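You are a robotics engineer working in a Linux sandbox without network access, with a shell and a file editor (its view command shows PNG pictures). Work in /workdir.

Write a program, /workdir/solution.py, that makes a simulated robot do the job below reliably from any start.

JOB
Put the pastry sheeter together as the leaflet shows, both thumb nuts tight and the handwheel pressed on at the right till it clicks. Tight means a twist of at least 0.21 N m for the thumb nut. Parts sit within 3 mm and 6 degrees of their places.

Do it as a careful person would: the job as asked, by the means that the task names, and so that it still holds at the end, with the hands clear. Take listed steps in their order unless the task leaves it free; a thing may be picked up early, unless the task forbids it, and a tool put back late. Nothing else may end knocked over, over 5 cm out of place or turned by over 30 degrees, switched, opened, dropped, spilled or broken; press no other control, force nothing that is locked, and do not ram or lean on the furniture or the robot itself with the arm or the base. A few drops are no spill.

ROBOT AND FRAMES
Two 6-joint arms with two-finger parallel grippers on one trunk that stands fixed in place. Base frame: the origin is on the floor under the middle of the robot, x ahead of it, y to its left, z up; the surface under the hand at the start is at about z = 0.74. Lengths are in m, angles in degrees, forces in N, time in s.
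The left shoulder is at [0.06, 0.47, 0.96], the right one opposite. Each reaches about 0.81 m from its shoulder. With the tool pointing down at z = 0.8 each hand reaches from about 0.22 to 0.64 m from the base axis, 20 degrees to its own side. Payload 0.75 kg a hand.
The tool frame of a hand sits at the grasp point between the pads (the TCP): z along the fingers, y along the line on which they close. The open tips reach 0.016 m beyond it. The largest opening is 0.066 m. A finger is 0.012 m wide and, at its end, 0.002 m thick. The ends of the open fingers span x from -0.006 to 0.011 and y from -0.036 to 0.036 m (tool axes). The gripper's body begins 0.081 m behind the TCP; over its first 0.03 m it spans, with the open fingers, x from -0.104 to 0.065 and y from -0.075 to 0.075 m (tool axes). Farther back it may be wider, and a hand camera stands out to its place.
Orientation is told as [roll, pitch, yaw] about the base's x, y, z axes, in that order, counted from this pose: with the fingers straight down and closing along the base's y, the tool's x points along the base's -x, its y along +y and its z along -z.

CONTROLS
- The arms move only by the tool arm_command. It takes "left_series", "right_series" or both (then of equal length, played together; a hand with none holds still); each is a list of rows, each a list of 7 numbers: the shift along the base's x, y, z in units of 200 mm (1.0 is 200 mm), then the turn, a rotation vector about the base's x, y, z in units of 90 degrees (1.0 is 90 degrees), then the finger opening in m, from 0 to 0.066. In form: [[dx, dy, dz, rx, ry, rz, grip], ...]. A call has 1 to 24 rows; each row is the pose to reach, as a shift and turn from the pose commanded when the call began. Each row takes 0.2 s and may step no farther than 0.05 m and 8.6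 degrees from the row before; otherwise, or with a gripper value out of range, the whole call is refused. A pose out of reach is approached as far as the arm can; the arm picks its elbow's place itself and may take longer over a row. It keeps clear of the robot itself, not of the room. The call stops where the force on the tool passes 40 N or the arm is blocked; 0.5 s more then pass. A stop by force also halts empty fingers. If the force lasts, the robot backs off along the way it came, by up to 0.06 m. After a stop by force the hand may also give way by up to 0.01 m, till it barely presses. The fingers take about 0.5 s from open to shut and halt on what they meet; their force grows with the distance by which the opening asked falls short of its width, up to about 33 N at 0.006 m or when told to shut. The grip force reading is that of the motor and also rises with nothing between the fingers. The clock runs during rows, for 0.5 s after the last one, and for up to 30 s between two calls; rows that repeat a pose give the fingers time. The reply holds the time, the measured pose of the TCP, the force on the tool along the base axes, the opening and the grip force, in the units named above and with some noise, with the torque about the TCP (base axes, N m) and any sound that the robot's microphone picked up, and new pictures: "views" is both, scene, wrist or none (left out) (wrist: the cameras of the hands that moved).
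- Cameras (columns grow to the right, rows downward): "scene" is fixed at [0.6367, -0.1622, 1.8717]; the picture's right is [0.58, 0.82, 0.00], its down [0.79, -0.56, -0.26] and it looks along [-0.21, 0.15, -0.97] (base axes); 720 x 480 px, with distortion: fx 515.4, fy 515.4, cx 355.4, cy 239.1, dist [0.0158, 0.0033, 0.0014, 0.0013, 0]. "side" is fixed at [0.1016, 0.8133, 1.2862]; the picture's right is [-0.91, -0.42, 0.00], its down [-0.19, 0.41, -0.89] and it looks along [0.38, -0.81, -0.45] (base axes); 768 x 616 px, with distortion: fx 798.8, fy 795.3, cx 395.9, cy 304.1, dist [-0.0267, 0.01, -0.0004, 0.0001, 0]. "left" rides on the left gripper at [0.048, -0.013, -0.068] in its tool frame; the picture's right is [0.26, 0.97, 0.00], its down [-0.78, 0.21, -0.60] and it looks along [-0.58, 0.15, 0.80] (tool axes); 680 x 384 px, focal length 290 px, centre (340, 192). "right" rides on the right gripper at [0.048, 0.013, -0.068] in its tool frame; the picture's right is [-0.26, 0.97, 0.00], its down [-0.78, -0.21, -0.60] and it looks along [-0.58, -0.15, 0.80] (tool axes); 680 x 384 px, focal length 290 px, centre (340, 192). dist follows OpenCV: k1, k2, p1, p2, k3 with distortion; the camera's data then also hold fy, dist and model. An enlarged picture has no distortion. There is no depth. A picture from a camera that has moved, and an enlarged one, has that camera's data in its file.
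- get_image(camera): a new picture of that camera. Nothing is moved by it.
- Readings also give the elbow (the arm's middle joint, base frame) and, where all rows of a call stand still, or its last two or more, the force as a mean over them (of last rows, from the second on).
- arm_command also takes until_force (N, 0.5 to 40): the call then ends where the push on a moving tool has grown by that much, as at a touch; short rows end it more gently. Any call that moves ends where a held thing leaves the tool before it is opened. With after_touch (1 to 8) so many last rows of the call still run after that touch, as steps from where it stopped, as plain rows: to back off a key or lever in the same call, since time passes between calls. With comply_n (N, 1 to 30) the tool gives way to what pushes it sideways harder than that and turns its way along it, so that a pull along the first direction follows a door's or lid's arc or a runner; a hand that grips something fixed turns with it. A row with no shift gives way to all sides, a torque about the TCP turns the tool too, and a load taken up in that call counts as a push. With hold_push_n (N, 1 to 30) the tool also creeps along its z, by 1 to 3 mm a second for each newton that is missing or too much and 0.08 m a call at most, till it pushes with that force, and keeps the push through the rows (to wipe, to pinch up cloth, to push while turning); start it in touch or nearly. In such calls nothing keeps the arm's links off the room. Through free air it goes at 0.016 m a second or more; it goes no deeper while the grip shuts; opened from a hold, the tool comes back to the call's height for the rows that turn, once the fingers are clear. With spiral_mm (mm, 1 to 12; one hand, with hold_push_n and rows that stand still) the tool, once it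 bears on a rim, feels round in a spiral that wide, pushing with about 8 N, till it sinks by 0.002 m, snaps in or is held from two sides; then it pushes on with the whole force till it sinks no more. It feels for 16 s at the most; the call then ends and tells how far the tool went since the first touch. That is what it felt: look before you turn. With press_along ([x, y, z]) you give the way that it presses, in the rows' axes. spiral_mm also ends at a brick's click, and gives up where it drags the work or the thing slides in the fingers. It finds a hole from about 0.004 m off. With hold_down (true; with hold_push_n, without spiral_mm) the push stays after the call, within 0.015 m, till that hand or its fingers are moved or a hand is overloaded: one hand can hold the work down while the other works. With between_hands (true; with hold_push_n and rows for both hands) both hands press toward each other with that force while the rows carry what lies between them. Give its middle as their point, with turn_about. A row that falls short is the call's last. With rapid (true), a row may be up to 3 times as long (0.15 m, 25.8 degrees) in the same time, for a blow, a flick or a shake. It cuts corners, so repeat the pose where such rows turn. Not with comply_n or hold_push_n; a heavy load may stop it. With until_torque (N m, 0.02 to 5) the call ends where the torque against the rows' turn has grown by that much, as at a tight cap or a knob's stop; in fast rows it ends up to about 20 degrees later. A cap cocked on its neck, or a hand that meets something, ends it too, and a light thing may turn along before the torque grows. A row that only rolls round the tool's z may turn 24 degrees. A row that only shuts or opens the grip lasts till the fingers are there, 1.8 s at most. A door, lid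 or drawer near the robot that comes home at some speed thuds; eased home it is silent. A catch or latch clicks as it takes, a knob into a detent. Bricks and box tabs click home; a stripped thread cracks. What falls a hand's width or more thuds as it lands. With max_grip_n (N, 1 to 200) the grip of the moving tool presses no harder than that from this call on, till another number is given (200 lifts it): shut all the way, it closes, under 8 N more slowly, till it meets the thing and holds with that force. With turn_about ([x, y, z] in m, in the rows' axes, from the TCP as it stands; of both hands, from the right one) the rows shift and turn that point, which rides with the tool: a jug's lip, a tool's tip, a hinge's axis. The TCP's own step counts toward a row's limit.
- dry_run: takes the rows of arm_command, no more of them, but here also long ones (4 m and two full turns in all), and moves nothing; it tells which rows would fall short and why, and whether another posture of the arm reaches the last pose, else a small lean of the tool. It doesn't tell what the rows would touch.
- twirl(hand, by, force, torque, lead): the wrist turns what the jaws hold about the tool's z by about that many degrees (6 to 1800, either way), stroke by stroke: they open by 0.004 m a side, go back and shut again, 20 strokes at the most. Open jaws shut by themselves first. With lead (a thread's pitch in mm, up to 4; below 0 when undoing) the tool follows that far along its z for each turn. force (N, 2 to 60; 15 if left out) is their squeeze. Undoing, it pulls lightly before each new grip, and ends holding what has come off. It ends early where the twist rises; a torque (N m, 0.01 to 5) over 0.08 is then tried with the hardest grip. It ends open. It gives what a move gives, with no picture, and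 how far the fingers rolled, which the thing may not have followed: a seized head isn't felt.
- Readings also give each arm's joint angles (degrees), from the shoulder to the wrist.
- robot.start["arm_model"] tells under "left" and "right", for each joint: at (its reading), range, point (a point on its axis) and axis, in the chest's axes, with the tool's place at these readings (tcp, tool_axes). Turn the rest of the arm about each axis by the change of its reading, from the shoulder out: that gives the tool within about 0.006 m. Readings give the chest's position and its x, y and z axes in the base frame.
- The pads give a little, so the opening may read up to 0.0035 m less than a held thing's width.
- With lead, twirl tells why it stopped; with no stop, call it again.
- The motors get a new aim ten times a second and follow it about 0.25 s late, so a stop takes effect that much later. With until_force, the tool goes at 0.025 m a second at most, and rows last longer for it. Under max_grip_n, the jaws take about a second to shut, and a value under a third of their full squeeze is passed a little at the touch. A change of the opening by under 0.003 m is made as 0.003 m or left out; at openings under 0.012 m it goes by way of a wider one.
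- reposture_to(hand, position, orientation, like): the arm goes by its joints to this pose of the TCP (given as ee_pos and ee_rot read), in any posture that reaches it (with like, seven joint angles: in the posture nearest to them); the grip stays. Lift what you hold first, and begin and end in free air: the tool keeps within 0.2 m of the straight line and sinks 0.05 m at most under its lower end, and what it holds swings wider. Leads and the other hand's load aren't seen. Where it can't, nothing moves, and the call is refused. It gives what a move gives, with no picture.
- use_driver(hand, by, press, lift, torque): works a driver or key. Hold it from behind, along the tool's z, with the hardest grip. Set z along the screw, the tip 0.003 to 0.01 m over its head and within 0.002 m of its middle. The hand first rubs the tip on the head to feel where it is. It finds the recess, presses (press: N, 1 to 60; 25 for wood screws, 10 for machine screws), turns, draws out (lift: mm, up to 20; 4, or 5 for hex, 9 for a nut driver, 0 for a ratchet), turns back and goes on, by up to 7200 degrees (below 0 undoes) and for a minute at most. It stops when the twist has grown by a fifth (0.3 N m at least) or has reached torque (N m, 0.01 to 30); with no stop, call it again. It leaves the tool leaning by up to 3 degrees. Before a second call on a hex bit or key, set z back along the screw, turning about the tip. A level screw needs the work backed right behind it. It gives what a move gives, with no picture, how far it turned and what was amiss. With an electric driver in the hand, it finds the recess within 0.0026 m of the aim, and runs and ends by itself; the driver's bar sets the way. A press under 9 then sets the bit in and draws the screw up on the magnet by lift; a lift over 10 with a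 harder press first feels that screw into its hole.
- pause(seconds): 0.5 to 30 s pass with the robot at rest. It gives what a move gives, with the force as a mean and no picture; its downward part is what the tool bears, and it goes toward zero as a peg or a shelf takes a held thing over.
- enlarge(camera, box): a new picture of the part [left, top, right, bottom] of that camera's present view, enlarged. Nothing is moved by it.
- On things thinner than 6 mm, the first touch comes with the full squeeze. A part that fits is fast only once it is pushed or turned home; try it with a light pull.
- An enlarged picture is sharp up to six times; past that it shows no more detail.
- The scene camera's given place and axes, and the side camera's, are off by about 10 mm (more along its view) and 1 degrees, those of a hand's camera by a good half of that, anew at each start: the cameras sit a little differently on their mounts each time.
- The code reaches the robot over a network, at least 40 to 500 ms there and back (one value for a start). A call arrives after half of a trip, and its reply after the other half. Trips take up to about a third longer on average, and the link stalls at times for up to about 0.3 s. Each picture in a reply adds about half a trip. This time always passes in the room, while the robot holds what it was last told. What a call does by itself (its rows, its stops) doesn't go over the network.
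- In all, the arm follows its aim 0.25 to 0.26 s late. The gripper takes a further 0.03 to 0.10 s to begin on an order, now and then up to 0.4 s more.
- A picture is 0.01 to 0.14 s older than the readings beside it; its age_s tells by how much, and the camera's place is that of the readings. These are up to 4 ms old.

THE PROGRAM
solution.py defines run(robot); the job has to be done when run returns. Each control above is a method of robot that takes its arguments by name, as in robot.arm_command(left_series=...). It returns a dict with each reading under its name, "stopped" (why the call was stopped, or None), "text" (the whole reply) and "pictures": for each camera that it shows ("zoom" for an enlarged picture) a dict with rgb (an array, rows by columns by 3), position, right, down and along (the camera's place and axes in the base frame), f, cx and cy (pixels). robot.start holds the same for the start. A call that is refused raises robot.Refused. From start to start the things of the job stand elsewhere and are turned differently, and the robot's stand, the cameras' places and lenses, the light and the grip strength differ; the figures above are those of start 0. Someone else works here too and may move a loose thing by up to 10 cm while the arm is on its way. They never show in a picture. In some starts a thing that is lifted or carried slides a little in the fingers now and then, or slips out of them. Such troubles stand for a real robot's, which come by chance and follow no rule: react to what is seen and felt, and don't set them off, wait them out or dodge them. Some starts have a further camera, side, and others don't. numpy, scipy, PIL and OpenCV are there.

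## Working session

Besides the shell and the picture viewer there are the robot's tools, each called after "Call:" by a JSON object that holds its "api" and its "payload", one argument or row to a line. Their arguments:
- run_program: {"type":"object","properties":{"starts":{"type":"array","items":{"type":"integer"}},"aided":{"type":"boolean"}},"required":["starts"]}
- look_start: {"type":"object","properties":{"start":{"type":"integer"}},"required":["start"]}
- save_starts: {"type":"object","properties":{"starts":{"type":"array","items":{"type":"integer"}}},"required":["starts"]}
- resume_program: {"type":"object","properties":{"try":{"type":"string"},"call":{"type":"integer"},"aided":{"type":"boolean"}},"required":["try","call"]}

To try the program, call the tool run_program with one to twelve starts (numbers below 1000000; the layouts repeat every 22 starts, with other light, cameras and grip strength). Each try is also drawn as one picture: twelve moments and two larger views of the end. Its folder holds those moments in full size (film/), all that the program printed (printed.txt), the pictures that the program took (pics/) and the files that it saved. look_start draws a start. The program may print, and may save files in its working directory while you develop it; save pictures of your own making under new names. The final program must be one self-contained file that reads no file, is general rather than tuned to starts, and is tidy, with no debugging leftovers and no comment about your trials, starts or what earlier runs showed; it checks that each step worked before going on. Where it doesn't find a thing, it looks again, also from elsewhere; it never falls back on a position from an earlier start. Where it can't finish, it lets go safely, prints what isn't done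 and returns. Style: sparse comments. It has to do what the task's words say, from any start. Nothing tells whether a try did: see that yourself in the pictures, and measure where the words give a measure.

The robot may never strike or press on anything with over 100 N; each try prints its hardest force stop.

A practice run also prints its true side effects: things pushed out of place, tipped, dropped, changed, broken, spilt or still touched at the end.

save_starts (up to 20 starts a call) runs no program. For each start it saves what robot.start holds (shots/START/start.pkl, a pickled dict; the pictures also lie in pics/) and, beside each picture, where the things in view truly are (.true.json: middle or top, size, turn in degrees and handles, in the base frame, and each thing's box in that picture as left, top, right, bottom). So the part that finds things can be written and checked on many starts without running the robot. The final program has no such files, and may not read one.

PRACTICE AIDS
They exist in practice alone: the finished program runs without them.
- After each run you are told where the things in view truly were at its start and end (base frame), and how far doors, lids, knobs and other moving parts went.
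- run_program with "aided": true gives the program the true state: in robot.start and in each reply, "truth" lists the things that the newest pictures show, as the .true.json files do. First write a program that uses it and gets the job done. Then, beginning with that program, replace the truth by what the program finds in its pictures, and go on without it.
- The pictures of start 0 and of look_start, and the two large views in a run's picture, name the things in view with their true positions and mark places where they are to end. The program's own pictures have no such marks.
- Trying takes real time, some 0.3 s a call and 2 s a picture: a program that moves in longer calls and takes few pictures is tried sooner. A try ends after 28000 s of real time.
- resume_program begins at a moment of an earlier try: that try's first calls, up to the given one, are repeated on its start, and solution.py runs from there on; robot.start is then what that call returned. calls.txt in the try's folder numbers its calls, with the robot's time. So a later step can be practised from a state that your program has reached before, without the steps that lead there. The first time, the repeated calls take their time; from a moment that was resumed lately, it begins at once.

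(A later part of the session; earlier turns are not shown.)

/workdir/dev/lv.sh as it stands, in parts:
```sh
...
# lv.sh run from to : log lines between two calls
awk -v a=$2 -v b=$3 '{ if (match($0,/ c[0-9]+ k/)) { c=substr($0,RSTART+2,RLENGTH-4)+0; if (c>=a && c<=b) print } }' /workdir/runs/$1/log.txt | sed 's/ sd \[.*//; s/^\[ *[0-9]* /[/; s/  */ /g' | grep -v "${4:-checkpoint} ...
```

```bash
cd /workdir && ls runs/035_start138 | grep -v ck_ ; ls runs/035_start138/film; ls runs/035_start138/pics | head; sed -n 1,313p src/40_parts.py
```

```text
calls.txt
film
film.png
keep
log.txt
moves.pkl
pics
printed.txt
solution.py
torques.pkl
00_0s.png
01_44s.png
02_105s.png
03_153s.png
04_244s.png
05_361s.png
06_567s.png
07_778s.png
08_963s.png
09_1131s.png
10_1400s.png
11_1579s.png
000_left.json
000_left.png
000_right.json
000_right.png
000_scene.json
000_scene.png
000_side.json
000_side.png
008_left.json
008_left.png
# ---------------------------------------------------------------- the kit

SIDES = (-1, 1)
RESCUE = 8
BENCH = -15 * MM
MAT_X, MAT_Y = (-207, 138), (-428, 428)


def at(x, y, z, R=None):
    return pose(np.array([x, y, z]) * MM, R)


def spins(axis, count):
    return [pose(R=turn(axis * 2 * np.pi * k / count)) for k in range(count)]


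def frame_shape():
    s = Shape().box((-85, 85), (-100, 100), (3, 15), 1.7)
    for i, j in itertools.product(SIDES, SIDES):
        s.lathe((62 * i, 78 * j, 0), Z, [(15, 7), (75.1, 7)])
        s.lathe((62 * i, 78 * j, 0), Z, [(75.1, 3.5), (84, 3.5), (87, 1.2)], rings=[0])
        s.prism(1, (78.1 * j, 91.9 * j), [(12.1 * i, 15), (29.9 * i, 15), (29.9 * i, 134.9),
                                          (13.8 * i, 134.9), (12.1 * i, 131.7)])
        s.box((23.8 * i, 27.1 * i), (30.2 * j, 59.8 * j), (15, 20.7))
    for j in SIDES:
        s.box((-12.1, 12.1), (78.1 * j, 91.9 * j), (15, 40))
        s.lathe((-21 * j, 85 * j, 0), Z, [(134.9, 3.85), (153.6, 3.85), (155.1, 2.9)], rings=[0, 2])
        s.box((-33.4, -29.9), (73.1 * j, 80.5 * j), (90, 130))
        s.box((-42.3, -38.4), (73.1 * j, 84.4 * j), (90, 124))
        s.box((-38.4, -29.9), (80.5 * j, 84.4 * j), (90, 126))
        s.box((-38.4, -33.4), (73.1 * j, 80.5 * j), (90, 94))
    return s.done()


def holder_shape():
    s = Shape()
    for i, j in itertools.product(SIDES, SIDES):
        for x in (10, 90):
            s.solid(list(itertools.product((x + 6.5 * i, x + 10.5 * i), (287 + 83 * j, 293 + 83 * j), (0, 26))))
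        s.solid(list(itertools.product((-170 + 2 * i, -170 + 6 * i), (55 * j - 6, 55 * j + 6), (0, 13))))
        s.solid(list(itertools.product((-168, -127), (-190 + 8 * j, -190 + 12 * j), (0, 15))))
        s.solid(list(itertools.product((-147.5 + 24 * i, -147.5 + 34 * i), (-198, -182), (0, 10))))
    for y in (-300, -375):
        s.solid(list(itertools.product((-163, -157), (y - 3, y + 3), (0, 9))))
    s.solid(list(itertools.product((-100, -49), (205, 375), (0, 7.5))))
    return s.done()


def block_shape(height, notch=None):
    s = Shape(0.35)
    solid = notch or height
    for ends, w in (((-10.35, -7.5), 16.95), ((-7.5, 7.5), 11.5), ((7.5, 10.35), 16.95)):
        s.prism(1, ends, [(x * i, z) for i in SIDES for x, z in ((w - 1.7, 0), (w, 2.3), (w, solid))])
        for i in SIDES if notch else ():
            s.prism(1, ends, [(6.5 * i, notch), (w * i, notch), (w * i, height),
                              (8.35 * i, height), (6.5 * i, height - 3.1)])
    return s.done()


def roller_shape(spline):
    s = Shape().lathe((0, 0, 0), Y, [(-73.4, 16.8), (-71.5, 19), (71.5, 19), (73.4, 16.8)])
    for j in SIDES:
        s.lathe((0, 0, 0), Y * j, [(73.4, 5.95), (99.9, 5.95)])
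    if spline:
        s.lathe((0, 0, 0), -Y, [(99.9, 4.2), (112, 4.2), (116, 2.5)], rings=[2])
    return s.done()


def table_shape():
    s = Shape().box((-27.9, 27.9), (-65.9, 65.9), (10, 12.5))
    for i in SIDES:
        s.box((-27.9, 27.9), (63.4 * i, 65.9 * i), (12.5, 23))
        s.box((24.6 * i, 27 * i), (-60.4, 60.4), (0, 10))
        s.box((-11.8, 11.8), (65.9 * i, 88.8 * i), (10, 12.5))
        s.ring((0, 78 * i, 12.5), Z, 4.3).ring((0, 78 * i, 10), Z, 4.6)
    return s.done()


def pan_shape():
    s = Shape()
    s.solid(list(itertools.product((-19.3, 19.3), (-71.9, 71.9), (0, 2))))
    for i, (out, half, along) in itertools.product(SIDES, ((X, 22.3, 71.9 * Y), (Y, 74.9, 19.3 * X))):
        foot = np.outer(SIDES, along) + i * half * out
        rim, wall = foot + 15.9 * Z, 3 * i * out
        s.solid(np.vstack([foot, rim, foot - wall, rim - wall]))
        s.edge(*foot, -Z, i * out, 2.6)
        s.edge(*rim, Z, i * out, 0.9)
        s.edge(*rim - wall, Z, -i * out, 1.3)
    return s.done()


def bridge_shape():
    s = Shape().box((-30, 30), (-96, 96), (0, 5.8)).box((-7, 7), (-34.8, 34.8), (5.8, 27.7), 2.8)
    return s.ring((-21, 85, 5.8), Z, 4.55).ring((21, -85, 5.8), Z, 4.55).done()


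def nut_shape():
    def core(*fineness):
        return Shape(*fineness).lathe((0, 0, 0), Z, [(0, 9), (5, 9)]).ring((0, 0, 18), Z, 4.35).ring((0, 0, 0), Z, 5.35)

    s = core(0.35, 0.45).lathe((0, 0, 0), Z, [(5.8, 14.15), (6.5, 14.8), (17.2, 14.8), (18, 14.15)], rings=[0, 3])
    teeth = core(0.3, 0.15).lathe((0, 0, 0), Z, [(5.5, 13.2), (6.5, 14.2), (17, 14.2), (18, 13.2)], [], False)
    rim = np.array(spins(Z, 48))[:, :3, 0] * np.resize([15, 14.2], (48, 1))
    normals = unit(np.cross(rim - np.roll(rim, 1, 0), Z))
    for k, out in enumerate(normals):
        for z, face in ((5.5, -Z), (18, Z)):
            teeth.edge(*0.935 * rim[[k - 1, k]] + z * Z, face, unit(face + out))
            teeth.edge(*rim[[k - 1, k]] + z * Z - face, out, unit(face + out))
        if k % 2 == 0:
            teeth.edge(rim[k] + 9 * Z, rim[k] + 14 * Z, out, normals[k + 1])
    s.fine = teeth.done()
    return s.done()


def wheel_shape():
    s = Shape().lathe((0, 0, 0), Y, [(-7, 35), (-4, 38), (4, 38), (7, 35)])
    s.lathe((0, 0, 0), Y, [(7, 11), (15, 11)], rings=[1])
    s.lathe((31, 0, 0), Y, [(-32, 3.7), (-28, 5.8), (-20, 5.8), (-7, 3.5)], rings=[0])
    s.ring((0, 7, 0), Y, 29).ring((0, -7, 0), Y, 29).ring((0, -7.1, 0), Y, 11)
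    return s.ring((0, 15, 0), Y, 5.95).done()


FRAME = Body(frame_shape(), pose(), 'frame')
MAT = Body(Shape(2).box(MAT_X, MAT_Y, (-15, 0), 2).done(), pose(), 'mat')
HOLDERS = Body(holder_shape(), pose(), 'holders', 1.5 * MM)
LEAFLET = Body(Shape().prism(1, (-340, 260), [(168, -15), (340, -15), (340, 225), (262, 225)]).done(), pose(), 'leaflet')
TRUNK = Shape().box((-50, 170), (-592, 592), (600, 822)).done()


class Kind:
    """A kind of part. twins leave it looking the same; downs are the ways it can lie."""

    def __init__(self, name, colour, shape, twins, downs, holder=None, weight=0.4):
        self.name, self.colour, self.shape, self.twins = name, colour, shape, np.array(twins)
        self.holder, self.weight, self.fall = holder, weight, None
        self.skin = skin(shape.corners, 2.5 * MM)
        self.small, self.long = shape.radius < 0.035, shape.radius > 0.07
        self.ends = np.outer(SIDES, Y) * shape.high[:, 1].max() * self.long
        self.rests, self.grasps, self.racked, self.leans = [self.rest(down) for down in downs], [], [], []

    def rest(self, down):
        R = swing(unit(down), -Z)
        return pose(-R @ self.shape.centre * [1, 1, 0] - (self.shape.vertices @ R.T)[:, 2].min() * Z, R)

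    def lean_on(self, edge, angle):
        """Adds the poses, tipped up over an edge of its foot, from which it falls on its feet."""
        tipped = self.rest(unit(edge) * np.sin(angle * DEG) - Z * np.cos(angle * DEG))
        self.leans += list(self.twins @ moved(tipped, edge * MM * (1 - np.cos(angle * DEG))))

    def attitudes(self):
        """Rests with every side down, some 20 degrees apart."""
        downs = [-Z]
        for down in unit(np.random.default_rng(0).normal(size=(1500, 3))):
            if (self.twins[:, :3, :3] @ down @ np.transpose(downs)).max() < np.cos(19 * DEG):
                downs.append(down)
        return [self.rest(down) for down in downs]

    def likeness(self, A, B):
        """The twin of pose A that is turned least from B, and that angle."""
        twins = A @ self.twins
        cosines = (np.einsum('nij,ij->n', twins[:, :3, :3], B[:3, :3]) - 1) / 2
        return twins[cosines.argmax()], np.arccos(np.clip(cosines.max(), -1, 1))

    def headings(self, rest, count):
        """The rest turned about the vertical in count steps, without those that look the same."""
        poses = []
        for spin in spins(Z, count):
            if not poses or self.likeness(spin @ rest, poses[0])[1] > np.pi / count:
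                poses.append(spin @ rest)
            else:
                break
        return poses

    def pinch(self, closing, width, places, tilts, depth=0.0, cost=0.0, down=-Z):
        """Adds grasps whose fingertips reach depth past one of the places. From short of it they feel for the ground."""
        for point, tilt, flip in itertools.product(places, tilts, SIDES):
            y, z = closing * flip, turn(closing * tilt * DEG) @ down
            x = np.cross(y, z)
            T = at(*(np.array(point) + (depth - 16) * z - 3 * x), np.column_stack([x, y, z]))
            points = hand_points((width + 5) * MM)
            if self.shape.distance(apply(T, np.vstack([points, points[::2] - 0.012 * Z]))).min() > 0.8 * MM:
                arm = np.array(point) * MM - self.shape.centre
                droop = self.weight * abs(np.cross(arm, closing)[2]) / 0.06
                self.grasps.append(Grasp(T, width * MM, cost + 15 * norm(arm) + droop ** 2, depth < 0))
        return self


class Part(Body):
    def __init__(self, kind, T):
        super().__init__(kind.shape, T, kind.name)
        self.kind, self.seat, self.parting, self.score = kind, None, None, 0
        self.failures, self.tries, self.missed = [], 0, False

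    @property
    def level(self):
        return np.abs(self.T[2, :3]).max() > np.cos(3 * DEG)


class Grasp:
    def __init__(self, T, width, cost, groping=False):
        self.T, self.width, self.cost, self.groping, self.doubts = T, width, cost, groping, {}


def make_kinds():
    around, leaning, halves = range(-180, 180, 15), range(-60, 61, 15), spins(Z, 2)
    kinds = []
    for name, colour, height, notch, levels in (('lower bearing', 'warm', 26.7, 14.3, (9,)),
                                                ('gap block', 'green', 41, 28.5, (13, 22)),
                                                ('top block', 'black', 26.8, None, (11, 17))):
        block = Kind(name, colour, block_shape(height, notch), halves, (-Z, Y, X, Z))
        block.pinch(Y, 20.7, [(x, 0, z) for x in (-5, 0, 5) for z in levels], around)
        kinds.append(block.pinch(X, 33.9, [(0, 9, height * share) for share in (0.45, 0.7)], around, 3.5, cost=0.5))
    steel = Kind('steel roller', 'steel', roller_shape(True), spins(Y, 24), [-Z], at(10, 290, 22.6), 4.8)
    wood = Kind('wooden roller', 'warm', roller_shape(False),
                [a @ b for a in spins(Y, 24) for b in halves], [-Z], at(90, 290, 22.6), 3.2)
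    for roller, ahead in ((steel, 12), (wood, 20)):
        places = [(0, y, 0) for y in (-ahead, 0, ahead)]
        kinds.append(roller.pinch(X, 37, places, leaning, 8).pinch(X, 37.5, places, leaning, 4, cost=1))
    table = Kind('dough table', 'steel', table_shape(), halves, (-Z, Z, X), weight=1.4)
    table.pinch(X, 55.5, [(0, y, 8) for y in (0, -20, -40)], around, 2).lean_on(89 * Y, 68)
    for tilt in range(-60, 61, 10):
        table.pinch(Y, 2.5, [(x, -64.65, 14 + 5.2 * abs(np.sin(tilt * DEG))) for x in (-20, 0, 20)],
                    [tilt], cost=1)
    pan = Kind('flour pan', 'warm', pan_shape(), halves, (-Z, Z, X))
    pan.pinch(X, 44.8, [(0, 0, 9), (0, -20, 9)], around, 2.5)
    pan.pinch(X, 44.8, [(0, -35, 12), (0, -50, 12)], leaning, 2.5, cost=0.5)
    pan.pinch(X, 2.6, [(21.1, y, 8) for y in (-20, 0, 20)] + [(21.1, y, 9.5) for y in (-42, 42)], leaning, cost=1)
    pan.pinch(Y, 2.6, [(x, -73.5, 10) for x in (-8, 8)], (-45, 45), cost=RESCUE).lean_on(75 * Y, 68)
    pan.pinch(Z, 15.9, [(-19, 0, 8)], leaning, 5, RESCUE, X).lean_on(22 * X, 58)
    guard = Kind('finger guard', 'warm', Shape().box((-1.55, 1.55), (-79.6, 79.6), (-22.5, 22.5), 0.5).done(),
                 [a @ b for a in spins(Y, 2) for b in halves], [X, -Z], at(-170, 0, 22.5))
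    guard.pinch(X, 3.1, [(0, y, z) for y in (0, -12, -24, -36, -46) for z in (4, 10)], leaning)
    # The hand's camera has to see one end of the guard.
    guard.grasps = [g for g in guard.grasps if apply(inv(g.T), guard.ends - 0.01 * Z)[:, 0].max() < 0.037]
    guard.pinch(Z, 45, [(0, y, 0) for y in (0, 20, 40)], range(-45, 46, 15), -5, RESCUE, X).racked = [guard.holder]
    bridge = Kind('bridge plate', 'steel', bridge_shape(), halves, [-Z, (1, 0, 1.08)], at(-74.5, 290, 8.5), 3.2)
    bridge.pinch(X, 14, [(0, y, 13) for y in (0, -14)], leaning)
    bridge.pinch(Z, 5.8, [(-18, 0, 2.9)], leaning, 0, RESCUE, X).lean_on(30 * X, 58)
    nut = Kind('thumb nut', 'warm', nut_shape(), spins(Z, 24), (-Z, X, Z))
    nut.pinch(Y, 28.5, [(0, 0, 12)], range(-70, 71, 10), 3.5)
    nut.pinch(Y, 28.5, [(0, 0, 9)], range(-180, 180, 10), 3, cost=0.5)
    wheel = Kind('handwheel', 'warm', wheel_shape(), [pose()], [Y, (-0.38, -1, 0)], at(-147.6, -190, 38.2), 1.6)
    for tilt in around:
        wheel.pinch(Y, 14, [turn(Y * tilt * DEG) @ Z * 31], [tilt], 2)
    for spin in spins(Y, 12)[:6]:
        wheel.pinch(spin[:3, 0], 11.6, [(31, -23, 0)], leaning, 5, RESCUE, Y)
        wheel.pinch(spin[:3, 0], 22, [(0, 12.5, 0)], leaning, 1.5, RESCUE, -Y)
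    wheel.racked = [wheel.holder @ half @ spin for half in halves for spin in spins(Y, 12) if spin[2, 0] > -0.1]
    return {kind.name: kind for kind in kinds + [table, pan, guard, bridge, nut, wheel]}


class Seat:
    """A place in the sheeter.

    A part goes in along way, meets guides at the distances gates before the end and may slide
    the last drop. It halts short of the end if it then has to be screwed or pressed home.
    lean points to a guide that is taller than the one opposite. A part that goes in tilted is
    pushed by snug towards its low side."""

    def __init__(self, kind, label, T, gates, drop=0.0, short=0.0, way=-Z, turns=None, lean=0 * X, leeway=5, snug=0.0):
        self.kind, self.label, self.T, self.done, self.failures = kind, label, T, False, []
        self.gates, self.drop, self.short = np.atleast_1d(gates) * MM, drop * MM, short * MM
        self.way, self.lean, self.leeway, self.snug = way, lean * MM, leeway * DEG, snug * MM
        self.turns, self.screwed = kind.twins if turns is None else np.array(turns), short > 0 > way[2]
        self.axle = unit(turn_vector(self.turns[2, :3, :3])) if len(self.turns) >= 24 else 0 * X

    def nearest(self, T):
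        """The seated pose that is turned least from T."""
        home = self.kind.likeness(self.T, T)[0]
        if self.axle.any():
            home[:3, :3] = swing(T[:3, :3] @ self.axle, home[:3, :3] @ self.axle) @ T[:3, :3]
        return home

    def distance(self, T):
        """How far a part in pose T still has to go."""
        return (self.T[:3, 3] - T[:3, 3]) @ self.way

    def awkwardness(self, poses):
        """The cost of letting the part go in poses that lean away from the seat's."""
        axis = self.T[:3, :3].T @ self.way
        upright = self.kind.holder is None
        return upright * (np.arccos(np.minimum(poses[:, :3, :3] @ axis @ self.way, 1)) / self.leeway) ** 2


def make_seats(kinds):
    def pair(name, z, entry, drop):
        return [Seat(kinds[name], f'{side} {name}', at(0, 85 * j, z), entry, drop)
                for side, j in (('left', 1), ('right', -1))]

    def single(name, T, *rest, **more):
        return Seat(kinds[name], name, T, *rest, **more)

    def rocked(axis, pivot, angles):
        """Leaning poses from which a part falls into place."""
        return [a @ moved(pose(), np.r_[0, 0, 0, axis * angle * DEG], np.array(pivot) * MM) @ b
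                for angle in angles for a in spins(Z, 2 if angle else 1) for b in spins(Z, 2)]

    return [single('flour pan', at(0, 0, 15), (120, 6), 2.5, turns=rocked(Y, (22.4, 0, 1.5), (0, 7, 14, 21, 28)),
                   leeway=11, snug=2),
            *pair('lower bearing', 40, 95, 18),
            single('steel roller', at(0, 0, 60.3), 21.5, 6),
            *pair('gap block', 66.7, 68, 18),
            single('wooden roller', at(0, 0, 101.2), 21.5, 6),
            *pair('top block', 107.7, 27, 12),
            *(Seat(kinds['dough table'], f'{side} dough table', at(x, 0, 65.1), 12, 6,
                   turns=rocked(X, (0, -78, 11), (0, 6, 12))) for side, x in (('back', 62), ('front', -62))),
            single('finger guard', at(-35.9, 0, 116.5), 30, 17, lean=X),
            single('bridge plate', at(0, 0, 135), 20, 6),
            Seat(kinds['thumb nut'], 'left thumb nut', at(-21, 85, 140.8), 14.3, short=7.3),
            Seat(kinds['thumb nut'], 'right thumb nut', at(21, -85, 140.8), 14.3, short=7.3),
            single('handwheel', at(0, -114.5, 60.3), 16.5, 5, 1, Y, spins(Y, 24))]
```

```bash
cd /workdir && for d in runs/035_* runs/034_*; do echo "$d"; grep 'inspect flour pan' $d/log.txt | sed 's/^\[ *[0-9]* /[/; s/  */ /g' | cut -c1-150; done
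```

```text
runs/035_start135
[c111 k47] inspect flour pan 0.96 n 283 [-0.73 -0.29 0.77 0.18 -0.13 0.08] sd [0.15 0.51 0.32 0.49 0.69 0.1 ]
runs/035_start136
[c107 k47] inspect flour pan 0.92 n 361 [-0.67 0.14 1.21 0.55 -0.22 0.25] sd [0.11 0.38 0.23 0.35 0.51 0.06]
runs/035_start137
[c104 k47] inspect flour pan 0.92 n 284 [-0.06 -1.71 0.13 -0.7 -0.45 -0.31] sd [0.18 0.58 0.27 0.49 0.3 0.21]
runs/035_start138
[c103 k46] inspect flour pan 0.91 n 277 [-0.97 1.86 0.87 0.11 0.46 -0.09] sd [0.16 0.53 0.28 0.48 0.33 0.24]
[c106 k48] inspect flour pan 0.86 n 803 [-0.49 2.79 0.06 0.09 -0.28 0.01] sd [0.05 0.06 0.04 0.09 0.09 0.11]
[c111 k50] inspect flour pan 0.71 n 1062 [-0.54 0.39 0.12 0.02 -0.14 -0.08] sd [0.04 0.05 0.03 0.05 0.08 0.06]
runs/035_start142
[c106 k48] inspect flour pan 0.84 n 105 [-0.89 -0. 0.64 0.31 -0.68 0.08] sd [0.48 1. 0.75 1.19 0.74 0.61]
[c109 k50] inspect flour pan 0.84 n 550 [-0.43 -2.71 -0.23 0.1 -0.87 0.23] sd [0.12 0.1 0.08 0.16 0.1 0.22]
[c112 k52] inspect flour pan 0.84 n 1083 [-0.58 -2.69 -0.05 -0.01 -0.57 0.08] sd [0.08 0.06 0.05 0.1 0.07 0.14]
[c148 k69] inspect flour pan 0.92 n 286 [-0.59 -0.24 0.64 -0. -0.06 -0.07] sd [0.15 0.55 0.25 0.46 0.32 0.19]
runs/035_start144
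[c126 k60] inspect flour pan 0.91 n 356 [-0.52 -1.04 0.88 0.28 -0.44 0.18] sd [0.12 0.41 0.24 0.37 0.54 0.06]
runs/035_start146
[c154 k81] inspect flour pan 0.88 n 372 [-0.3 0.66 1.25 0.91 -0.45 0.22] sd [0.1 0.32 0.21 0.34 0.48 0.06]
runs/035_start147
[c108 k50] inspect flour pan 0.92 n 358 [-0.45 0.4 0.92 0.39 -0.3 0.1 ] sd [0.11 0.36 0.22 0.36 0.52 0.06]
runs/035_start148
[c127 k54] inspect flour pan 0.88 n 309 [-1.12 0.91 0.4 0.43 0.11 0.29] sd [0.17 0.44 0.3 0.41 0.29 0.22]
runs/035_start149
[c112 k46] inspect flour pan 0.93 n 251 [-1.02 -1.28 1.13 -0.61 -0.42 -0.52] sd [0.18 0.37 0.47 0.6 0.38 0.23]
[c118 k48] inspect flour pan 0.90 n 787 [-0.51 -0.91 0.18 0.09 -0.36 0.02] sd [0.08 0.07 0.05 0.08 0.1 0.09]
runs/035_start150
[c111 k48] inspect flour pan 0.91 n 304 [ 0.24 -1.03 0.34 -0.84 -0.5 -0.48] sd [0.31 0.68 0.33 0.41 0.25 0.37]
runs/035_start151
[c107 k46] inspect flour pan 0.92 n 301 [ 0.17 -1.52 0.6 -0.38 -0.16 0.04] sd [0.17 0.5 0.29 0.44 0.31 0.19]
runs/034_start110
[c104 k46] inspect flour pan 0.91 n 297 [-0.37 -0.43 0.45 -0.11 0.02 0.11] sd [0.19 0.46 0.32 0.42 0.3 0.24]
runs/034_start111
[c125 k51] inspect flour pan 0.91 n 387 [-0.22 -0.28 0.54 0.3 -0.3 0.81] sd [0.17 0.49 0.23 0.29 0.23 0.17]
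runs/034_start112
[c106 k46] inspect flour pan 0.91 n 305 [ 0.04 -0.74 0.47 -0.27 0. 0.4 ] sd [0.18 0.45 0.31 0.41 0.29 0.22]
runs/034_start117
[c103 k47] inspect flour pan 0.90 n 360 [-0.62 0.06 1.41 0.61 -0.4 0.16] sd [0.11 0.33 0.22 0.37 0.51 0.06]
runs/034_start118
[c102 k47] inspect flour pan 0.90 n 316 [-0.1 -0.6 0.25 -0.52 -0.41 -0.17] sd [0.21 0.54 0.29 0.38 0.27 0.26]
runs/034_start119
[c107 k46] inspect flour pan 0.92 n 309 [ 0.31 0.44 0.37 -0.09 -0.06 0.01] sd [0.19 0.39 0.31 0.4 0.23 0.22]
runs/034_start121
[c105 k46] inspect flour pan 0.89 n 253 [-0.61 0.66 0.35 0.04 -0.11 0.05] sd [0.24 0.46 0.37 0.44 0.33 0.25]
runs/034_start123
[c110 k48] inspect flour pan 0.88 n 269 [-0.73 -0.42 0.7 -0.18 -0.18 0.12] sd [0.18 0.42 0.34 0.45 0.32 0.22]
runs/034_start124
[c107 k47] inspect flour pan 0.91 n 367 [-0.45 -0.83 1.38 0.55 -0.34 0.17] sd [0.11 0.37 0.21 0.34 0.52 0.06]
runs/034_start128
runs/034_start130
[c122 k51] inspect flour pan 0.93 n 364 [ 0.31 -0.14 1.28 0.91 -0.12 0.01] sd [0.11 0.38 0.22 0.34 0.51 0.06]
runs/034_start131
[c107 k50] inspect flour pan 0.91 n 353 [-0.02 -0.78 0.89 0.11 0.05 -0. ] sd [0.13 0.42 0.27 0.37 0.5 0.08]
```

```bash
cd /workdir && cat src/88_handling.py
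```

```text
# ---------------------------------------------------------------- taking and leaving parts

class Handling(Workplace):

    def loose(self, kind):
        return [p for p in self.parts if p.kind is kind and not p.seat]

    def find(self, *kinds):
        """Looks for the missing parts of these kinds, first from the fixed camera and then from the hands."""
        def scan(shot, camera, count):
            self.hunt(shot, camera, self.kinds.values())
            for kind in filter(self.missing, kinds):
                self.rummage(shot, camera, kind, count)

        scan(self.overview(), 'scene', 4)
        falls = [kind.fall[:2] for kind in kinds if kind.fall is not None]
        for x, y in falls + list(itertools.product((-0.14, 0.07), (0.36, 0.12, -0.12, -0.36))):
            if any(map(self.missing, kinds)) and (arm := self.look_at(np.array([x, y, 0]), (0.28, 0.4))):
                scan(arm.shoot(), arm.side, 2)

    def look_at(self, place, distances=(0.17, 0.26), rating=lambda camera: -2 * camera[2, 2]):
        """Brings a free hand's camera to bear on a place from the pose that rates best. Returns that arm."""
        views = [(rating(camera) - 0.3 * cost - 0.3 * arm.parked, arm, q) for arm in self.arms if not arm.load
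                 for q, cost, camera in self.viewpoints(arm, place, distances, 0.05)]
        if not views:
            return None
        _, arm, q = max(views, key=lambda v: v[0])
        self.take_turn(arm)
        arm.travel(q, self.terrain(), WIDE)
        return arm

    def recheck(self, arm, part):
        """Looks at a loose part from close by, and finds it again if it has moved a little."""
        kind, place, level = part.kind, part.centre, part.level
        shot = arm.shoot(around(place, min(kind.shape.radius, 0.06) + 0.006))
        others = self.bodies(part)
        located = search(part, [shot], [part], others, resting(part, 3 * MM, 3 * DEG, 2 * MM), 0.8 * MM, 800, 2, 4)
        if located.score < 0.65 and kind.long:
            located = search(part, [shot], [part], others, resting(part, 10 * MM, 6 * DEG, 2 * MM), 1.2 * MM, 3000, 4, 4)
        merit, rank = appraise(shot, part, located, others, 0.75)
        log(f' recheck {part.name} {located.score:.2f} {merit:.2f} n {located.count}', tell(part.T), 'by', (part.centre - place) / MM) #DBG
        for fits, enough in ((lying, 1 if kind.small and place[2] < 0.03 else 0.6), (tumbled, 0.52 if kind.fall is None else 0.68)):
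            if merit < enough or part.missed and kind.fall is not None:
                other = identify(shot, kind, place, 0.016 if kind.small else 0.04, others, 0.7, fits)
                log(f'   {fits.__name__} {other[1]:.2f} rank {other[0]:.2f} vs {rank:.2f}', other[2] and tell(other[2].T)) #DBG
                if other[0] > rank and other[0] > rank * reluctance(shot, part, other[2].T):
                    rank, merit, part.T = other[0], other[1], other[2].T
        keep('recheck', shot, [part], others) #DBG
        if merit < 0.42:
            self.forget(part)
            raise Trouble(f'the {kind.name} is no longer where it was')
        # The height of a part that lies level is better known than the hand's.
        sunk = (place - part.centre) * Z
        if level and part.level and norm(sunk) < 5 * MM:
            part.T, arm.fix = moved(part.T, sunk), moved(arm.fix, sunk)

    def forget(self, part):
        self.parts.remove(part)
        part.kind.fall = part.centre

    def study(self, part):
        """Looks at a part from a side that shows which way up it is."""
        arm = self.look_at(part.centre, rating=lambda T: -4 * abs(unit(part.centre - T[:3, 3]) @ part.T[:3, 0]) - T[2, 2])
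        if arm:
            self.recheck(arm, part)

    def approach(self, part, seat, move):
        """Brings a hand near the part. Returns the move, or another that suits the part's true pose."""
        for _ in range(4):
            if not move:
                break
            self.take_turn(move.arm)
            near, terrain = backed_off(move.start.tool), self.terrain()
            part.failures.append((move.arm, move.start.tool))
            move.arm.go(near, terrain, WIDE if terrain.clearance(apply(near, hand_points(WIDE))) == 4 else move.start.opening)
            part.failures.pop()
            self.recheck(move.arm, part)
            T, angle = part.kind.likeness(part.T, move.start.T)
            shift = norm(offset(T @ move.grasp.T, move.start.tool)[:3])
            if angle < 12 * DEG and shift < 8 * MM:
                cramped, move.start.opening = room(self.terrain(part), T @ move.grasp.T, move.grasp.width)
                if cramped < 3 or shift < 2 * MM and np.isfinite(cramped):
                    move.start.T = T
                    return move
            move = plan(self, part, seat)
        raise Trouble(f'the {part.name} keeps eluding the hand')

    def pick(self, part, move):
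        arm, T = move.arm, move.start.T @ move.grasp.T
        part.failures.append((arm, T))
        arm.set_grip(move.start.opening)
        arm.line(moved(T, 0.7 * offset(backed_off(T), T)), moved(T, 1.0 * MM * Z))
        miss = arm.reach(T, 2.2 * MM, 4)
        log(f' at grasp', offset(arm.tool, T) / UNITS) #DBG
        if miss < 3.5 * MM:
            if move.grasp.groping:
                arm.line(moved(T, -0.013 * Z), pace=0.004, free=False)
            arm.set_grip(0)
        log(f' shut {arm.opening/MM:.1f} of {move.grasp.width/MM:.1f} force', arm.reply[arm.side + '_gripper_force'], offset(arm.tool, T) / UNITS) #DBG
        if miss >= 3.5 * MM or not arm.spans(move.grasp.width):
            arm.set_grip(max(move.start.opening, min(arm.opening + 6 * MM, WIDE)))
            arm.line(backed_off(T))
            part.missed = miss < 3.5 * MM
            raise Trouble(f'the fingers missed the {part.name}')
        self.parts.remove(part)
        load = inv(arm.tool) @ move.start.T
        load[1, 3] -= (inv(arm.tool) @ T)[1, 3]
        arm.take(Part(part.kind, load), move.grasp.width)
        self.lift(arm, 0.04, 1)
        self.feel(arm, arm.shoot(arm.load_box()))

    def lift(self, arm, rise, margin):
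        """Raises the hand until it is clear by that margin, after drawing a wheel off the shaft."""
        stops, shaft = [arm.tool], self.seats[-1]
        if arm.load and norm(offset(arm.tool @ arm.load.T, shaft.T)[:3]) < 0.025 and arm.load.kind is shaft.kind:
            stops.append(moved(arm.tool, -0.025 * shaft.way))
        stops.append(arm.above(moved(stops[-1], rise * Z), self.terrain(), margin))
        if norm(offset(stops[-1], arm.tool)) > 0.5 * MM:
            arm.line(*stops[1:], free=False)

    def fetch(self, seat):
        """Picks up a part for the seat, first one that lies askew in it."""
        self.reserved = []
        if self.missing(seat.kind):
            self.find(seat.kind)
        if not self.loose(seat.kind):
            raise Trouble(f'no {seat.kind.name} is in sight')
        part = min(self.loose(seat.kind), key=lambda p: (norm(p.centre[:2] - seat.T[:2, 3]) > 0.04, p.tries // 2, -p.centre[1]))
        part.tries += 1
        doubtful = part.tries == 1 and not part.parting and (abs(part.T[2, 0]) > 0.5 or part.centre[2] > 0.045)
        move = not doubtful and plan(self, part, seat)
        if not move:
            self.study(part)
            move = plan(self, part, seat)
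        if not move or move.cost > 3 * REGRASP:
            other, aside = make_room(self, part, seat, move.cost if move else np.inf)
            if other:
                return self.pick(other, self.approach(other, None, aside))
        return self.pick(part, self.approach(part, seat, move) if move else self.go_back(part))

    def go_back(self, part):
        """Brings the hand back to where it let the part go. Returns the move that grips it there."""
        move, part.parting = part.parting, None
        shift = move and apply(part.T @ move.grasp.T, TIP) - apply(move.start.tool, TIP)
        if not move or norm(shift) > 8 * MM:
            raise Trouble(f'no grasp takes the {part.name} to its place')
        T = moved(move.start.tool, np.r_[shift[:2], max(shift[2], 0)])
        move.start.T, move.grasp.T = part.T, inv(part.T) @ T
        self.take_turn(move.arm)
        move.arm.go(backed_off(T), self.terrain(), move.start.opening)
        move.arm.sight(move.arm.shoot(), [FRAME], self.bodies())
        return move

    def feel(self, arm, shot, settled=False):
        """Finds how the part sits between the fingers. Returns how far it has shifted."""
        if arm.opening < 0.8 * MM:
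            raise Trouble(f'the {arm.load.name} has slipped out')
        tool = shot.T @ inv(arm.model.mount)
        part, shots = Part(arm.load.kind, tool @ arm.load.T), [Shot(shot.T, shot.views, shot.riders[:1])]
        if part.kind.long and norm((part.centre - FRAME.centre)[:2]) < 0.12:
            shots.append(self.witness(part))
        start, best = part.T, None
        for slip, grain, count in ((0, 0.55, 300), (1, 0.7, 600), (4, 1.4, 1800), (8, 2, 3000)):
            part.T = start
            located, sway = search_held(part, tool, shots, self.bodies(), gripped(start, tool, slip, settled), grain * MM, count)
            if best is None or located.evidence > best.evidence + 7 * slip ** 0.5 + 0.015 * best.count:
                best, correction = located, sway
            if slip and best.score > max(0.65, arm.load.score - 0.1):
                break
        part.T = correction @ best.T #DBG
        log(f' feel {best.score:.2f} n {best.count} slip {slip}', offset(inv(tool) @ best.T, arm.load.T) / UNITS, 'sway', offset(correction @ tool, tool) / UNITS, 'sd', np.sqrt(np.diag(np.linalg.inv(best.information))) / UNITS) #DBG
        for s, tag in zip(shots, ('feel', 'witness')): keep(tag, s, [part], self.bodies()) #DBG
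        if best.score < 0.3 and (best.count > 100 or not part.kind.long):
            raise Trouble(f'the {part.name} cannot be made out in the hand')
        arm.load.T, arm.load.score, arm.fix = inv(tool) @ best.T, best.score, correction @ arm.fix
        return norm(apply(best.T @ inv(start) @ tool, -0.07 * Z) - apply(tool, -0.07 * Z))

    def feel_steady(self, arm, shot):
        if self.feel(arm, shot, True) > 7 * MM:
            raise Trouble(f'the {arm.load.name} has shifted in the fingers')

    def let_go(self, arm, opening):
        """Opens the fingers and draws the hand back. Returns the part."""
        part = Part(arm.load.kind, arm.tool @ arm.load.T)
        here = arm.tool
        part.parting = Move(arm, Grasp(inv(arm.load.T), arm.width, 0), [Hold(part.T, here, opening, 0, None)] * 2, 0)
        arm.line(here, free=False)
        arm.set_grip(opening)
        arm.take(None, 0)
        self.parts.append(part)
        arm.line(backed_off(here), free=False)
        return part

    def set_down(self, arm, move=None, blind=False):
        """Leaves the load on the mat, where the move ends or else where that is easiest."""
        for drop in (0, 2, 8, 20):
            move = move or plan(self, arm.load, None, arm, drop=drop * MM)
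        if not move:
            raise Trouble(f'there is no room to leave the {arm.load.name}')
        hold = move.end
        arm.hover(moved(hold.T @ inv(arm.load.T), 0.025 * Z), self.terrain())
        if not blind:
            self.feel_steady(arm, arm.shoot(arm.load_box()))
            arm.reach(moved(hold.T @ inv(arm.load.T), 6 * MM * Z), 1.5 * MM, 2)
        arm.line(moved(hold.T @ inv(arm.load.T), -4 * MM * Z), pace=0.004, free=False)
        log(' set down', offset(arm.tool @ arm.load.T, hold.T) / UNITS) #DBG
        part = self.let_go(arm, hold.opening)
        part.T = pose(part.T[:3, 3] * [1, 1, 0] + hold.T[2, 3] * Z, hold.T[:3, :3])
        if blind or move.drop or part.kind.leans and not part.level:
            self.forget(part)

    def recover(self):
        """Draws the hands up into free air after trouble, and sees what they still hold."""
        for arm in self.arms:
            arm.adrift = True
            if arm.load:
                arm.set_grip(0)
                if arm.opening < 0.8 * MM:
                    arm.load.kind.fall = apply(arm.tool, arm.load.centre)
                    arm.take(None, 0)
                elif not arm.spans(arm.width):
                    arm.width = arm.opening + 0.8 * MM
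            if not arm.load and arm.opening > arm.grip + 4 * MM:
                arm.set_grip(arm.opening + 8 * MM)
            if not arm.parked:
                self.lift(arm, 0, 2)
            try:
                if arm.load:
                    self.feel(arm, arm.shoot(arm.load_box()), True)
            except Trouble:
                self.set_down(arm, blind=True)

    def stand_back(self):
        """Sets down whatever is still held and parks both arms."""
        for attempt in range(4):
            try:
                if attempt:
                    self.recover()
                for arm in self.arms:
                    if arm.load:
                        self.set_down(arm)
                return self.take_turn(None)
            except (Trouble, self.robot.Refused) as trouble:
                print(f'While standing back: {trouble}.')
```

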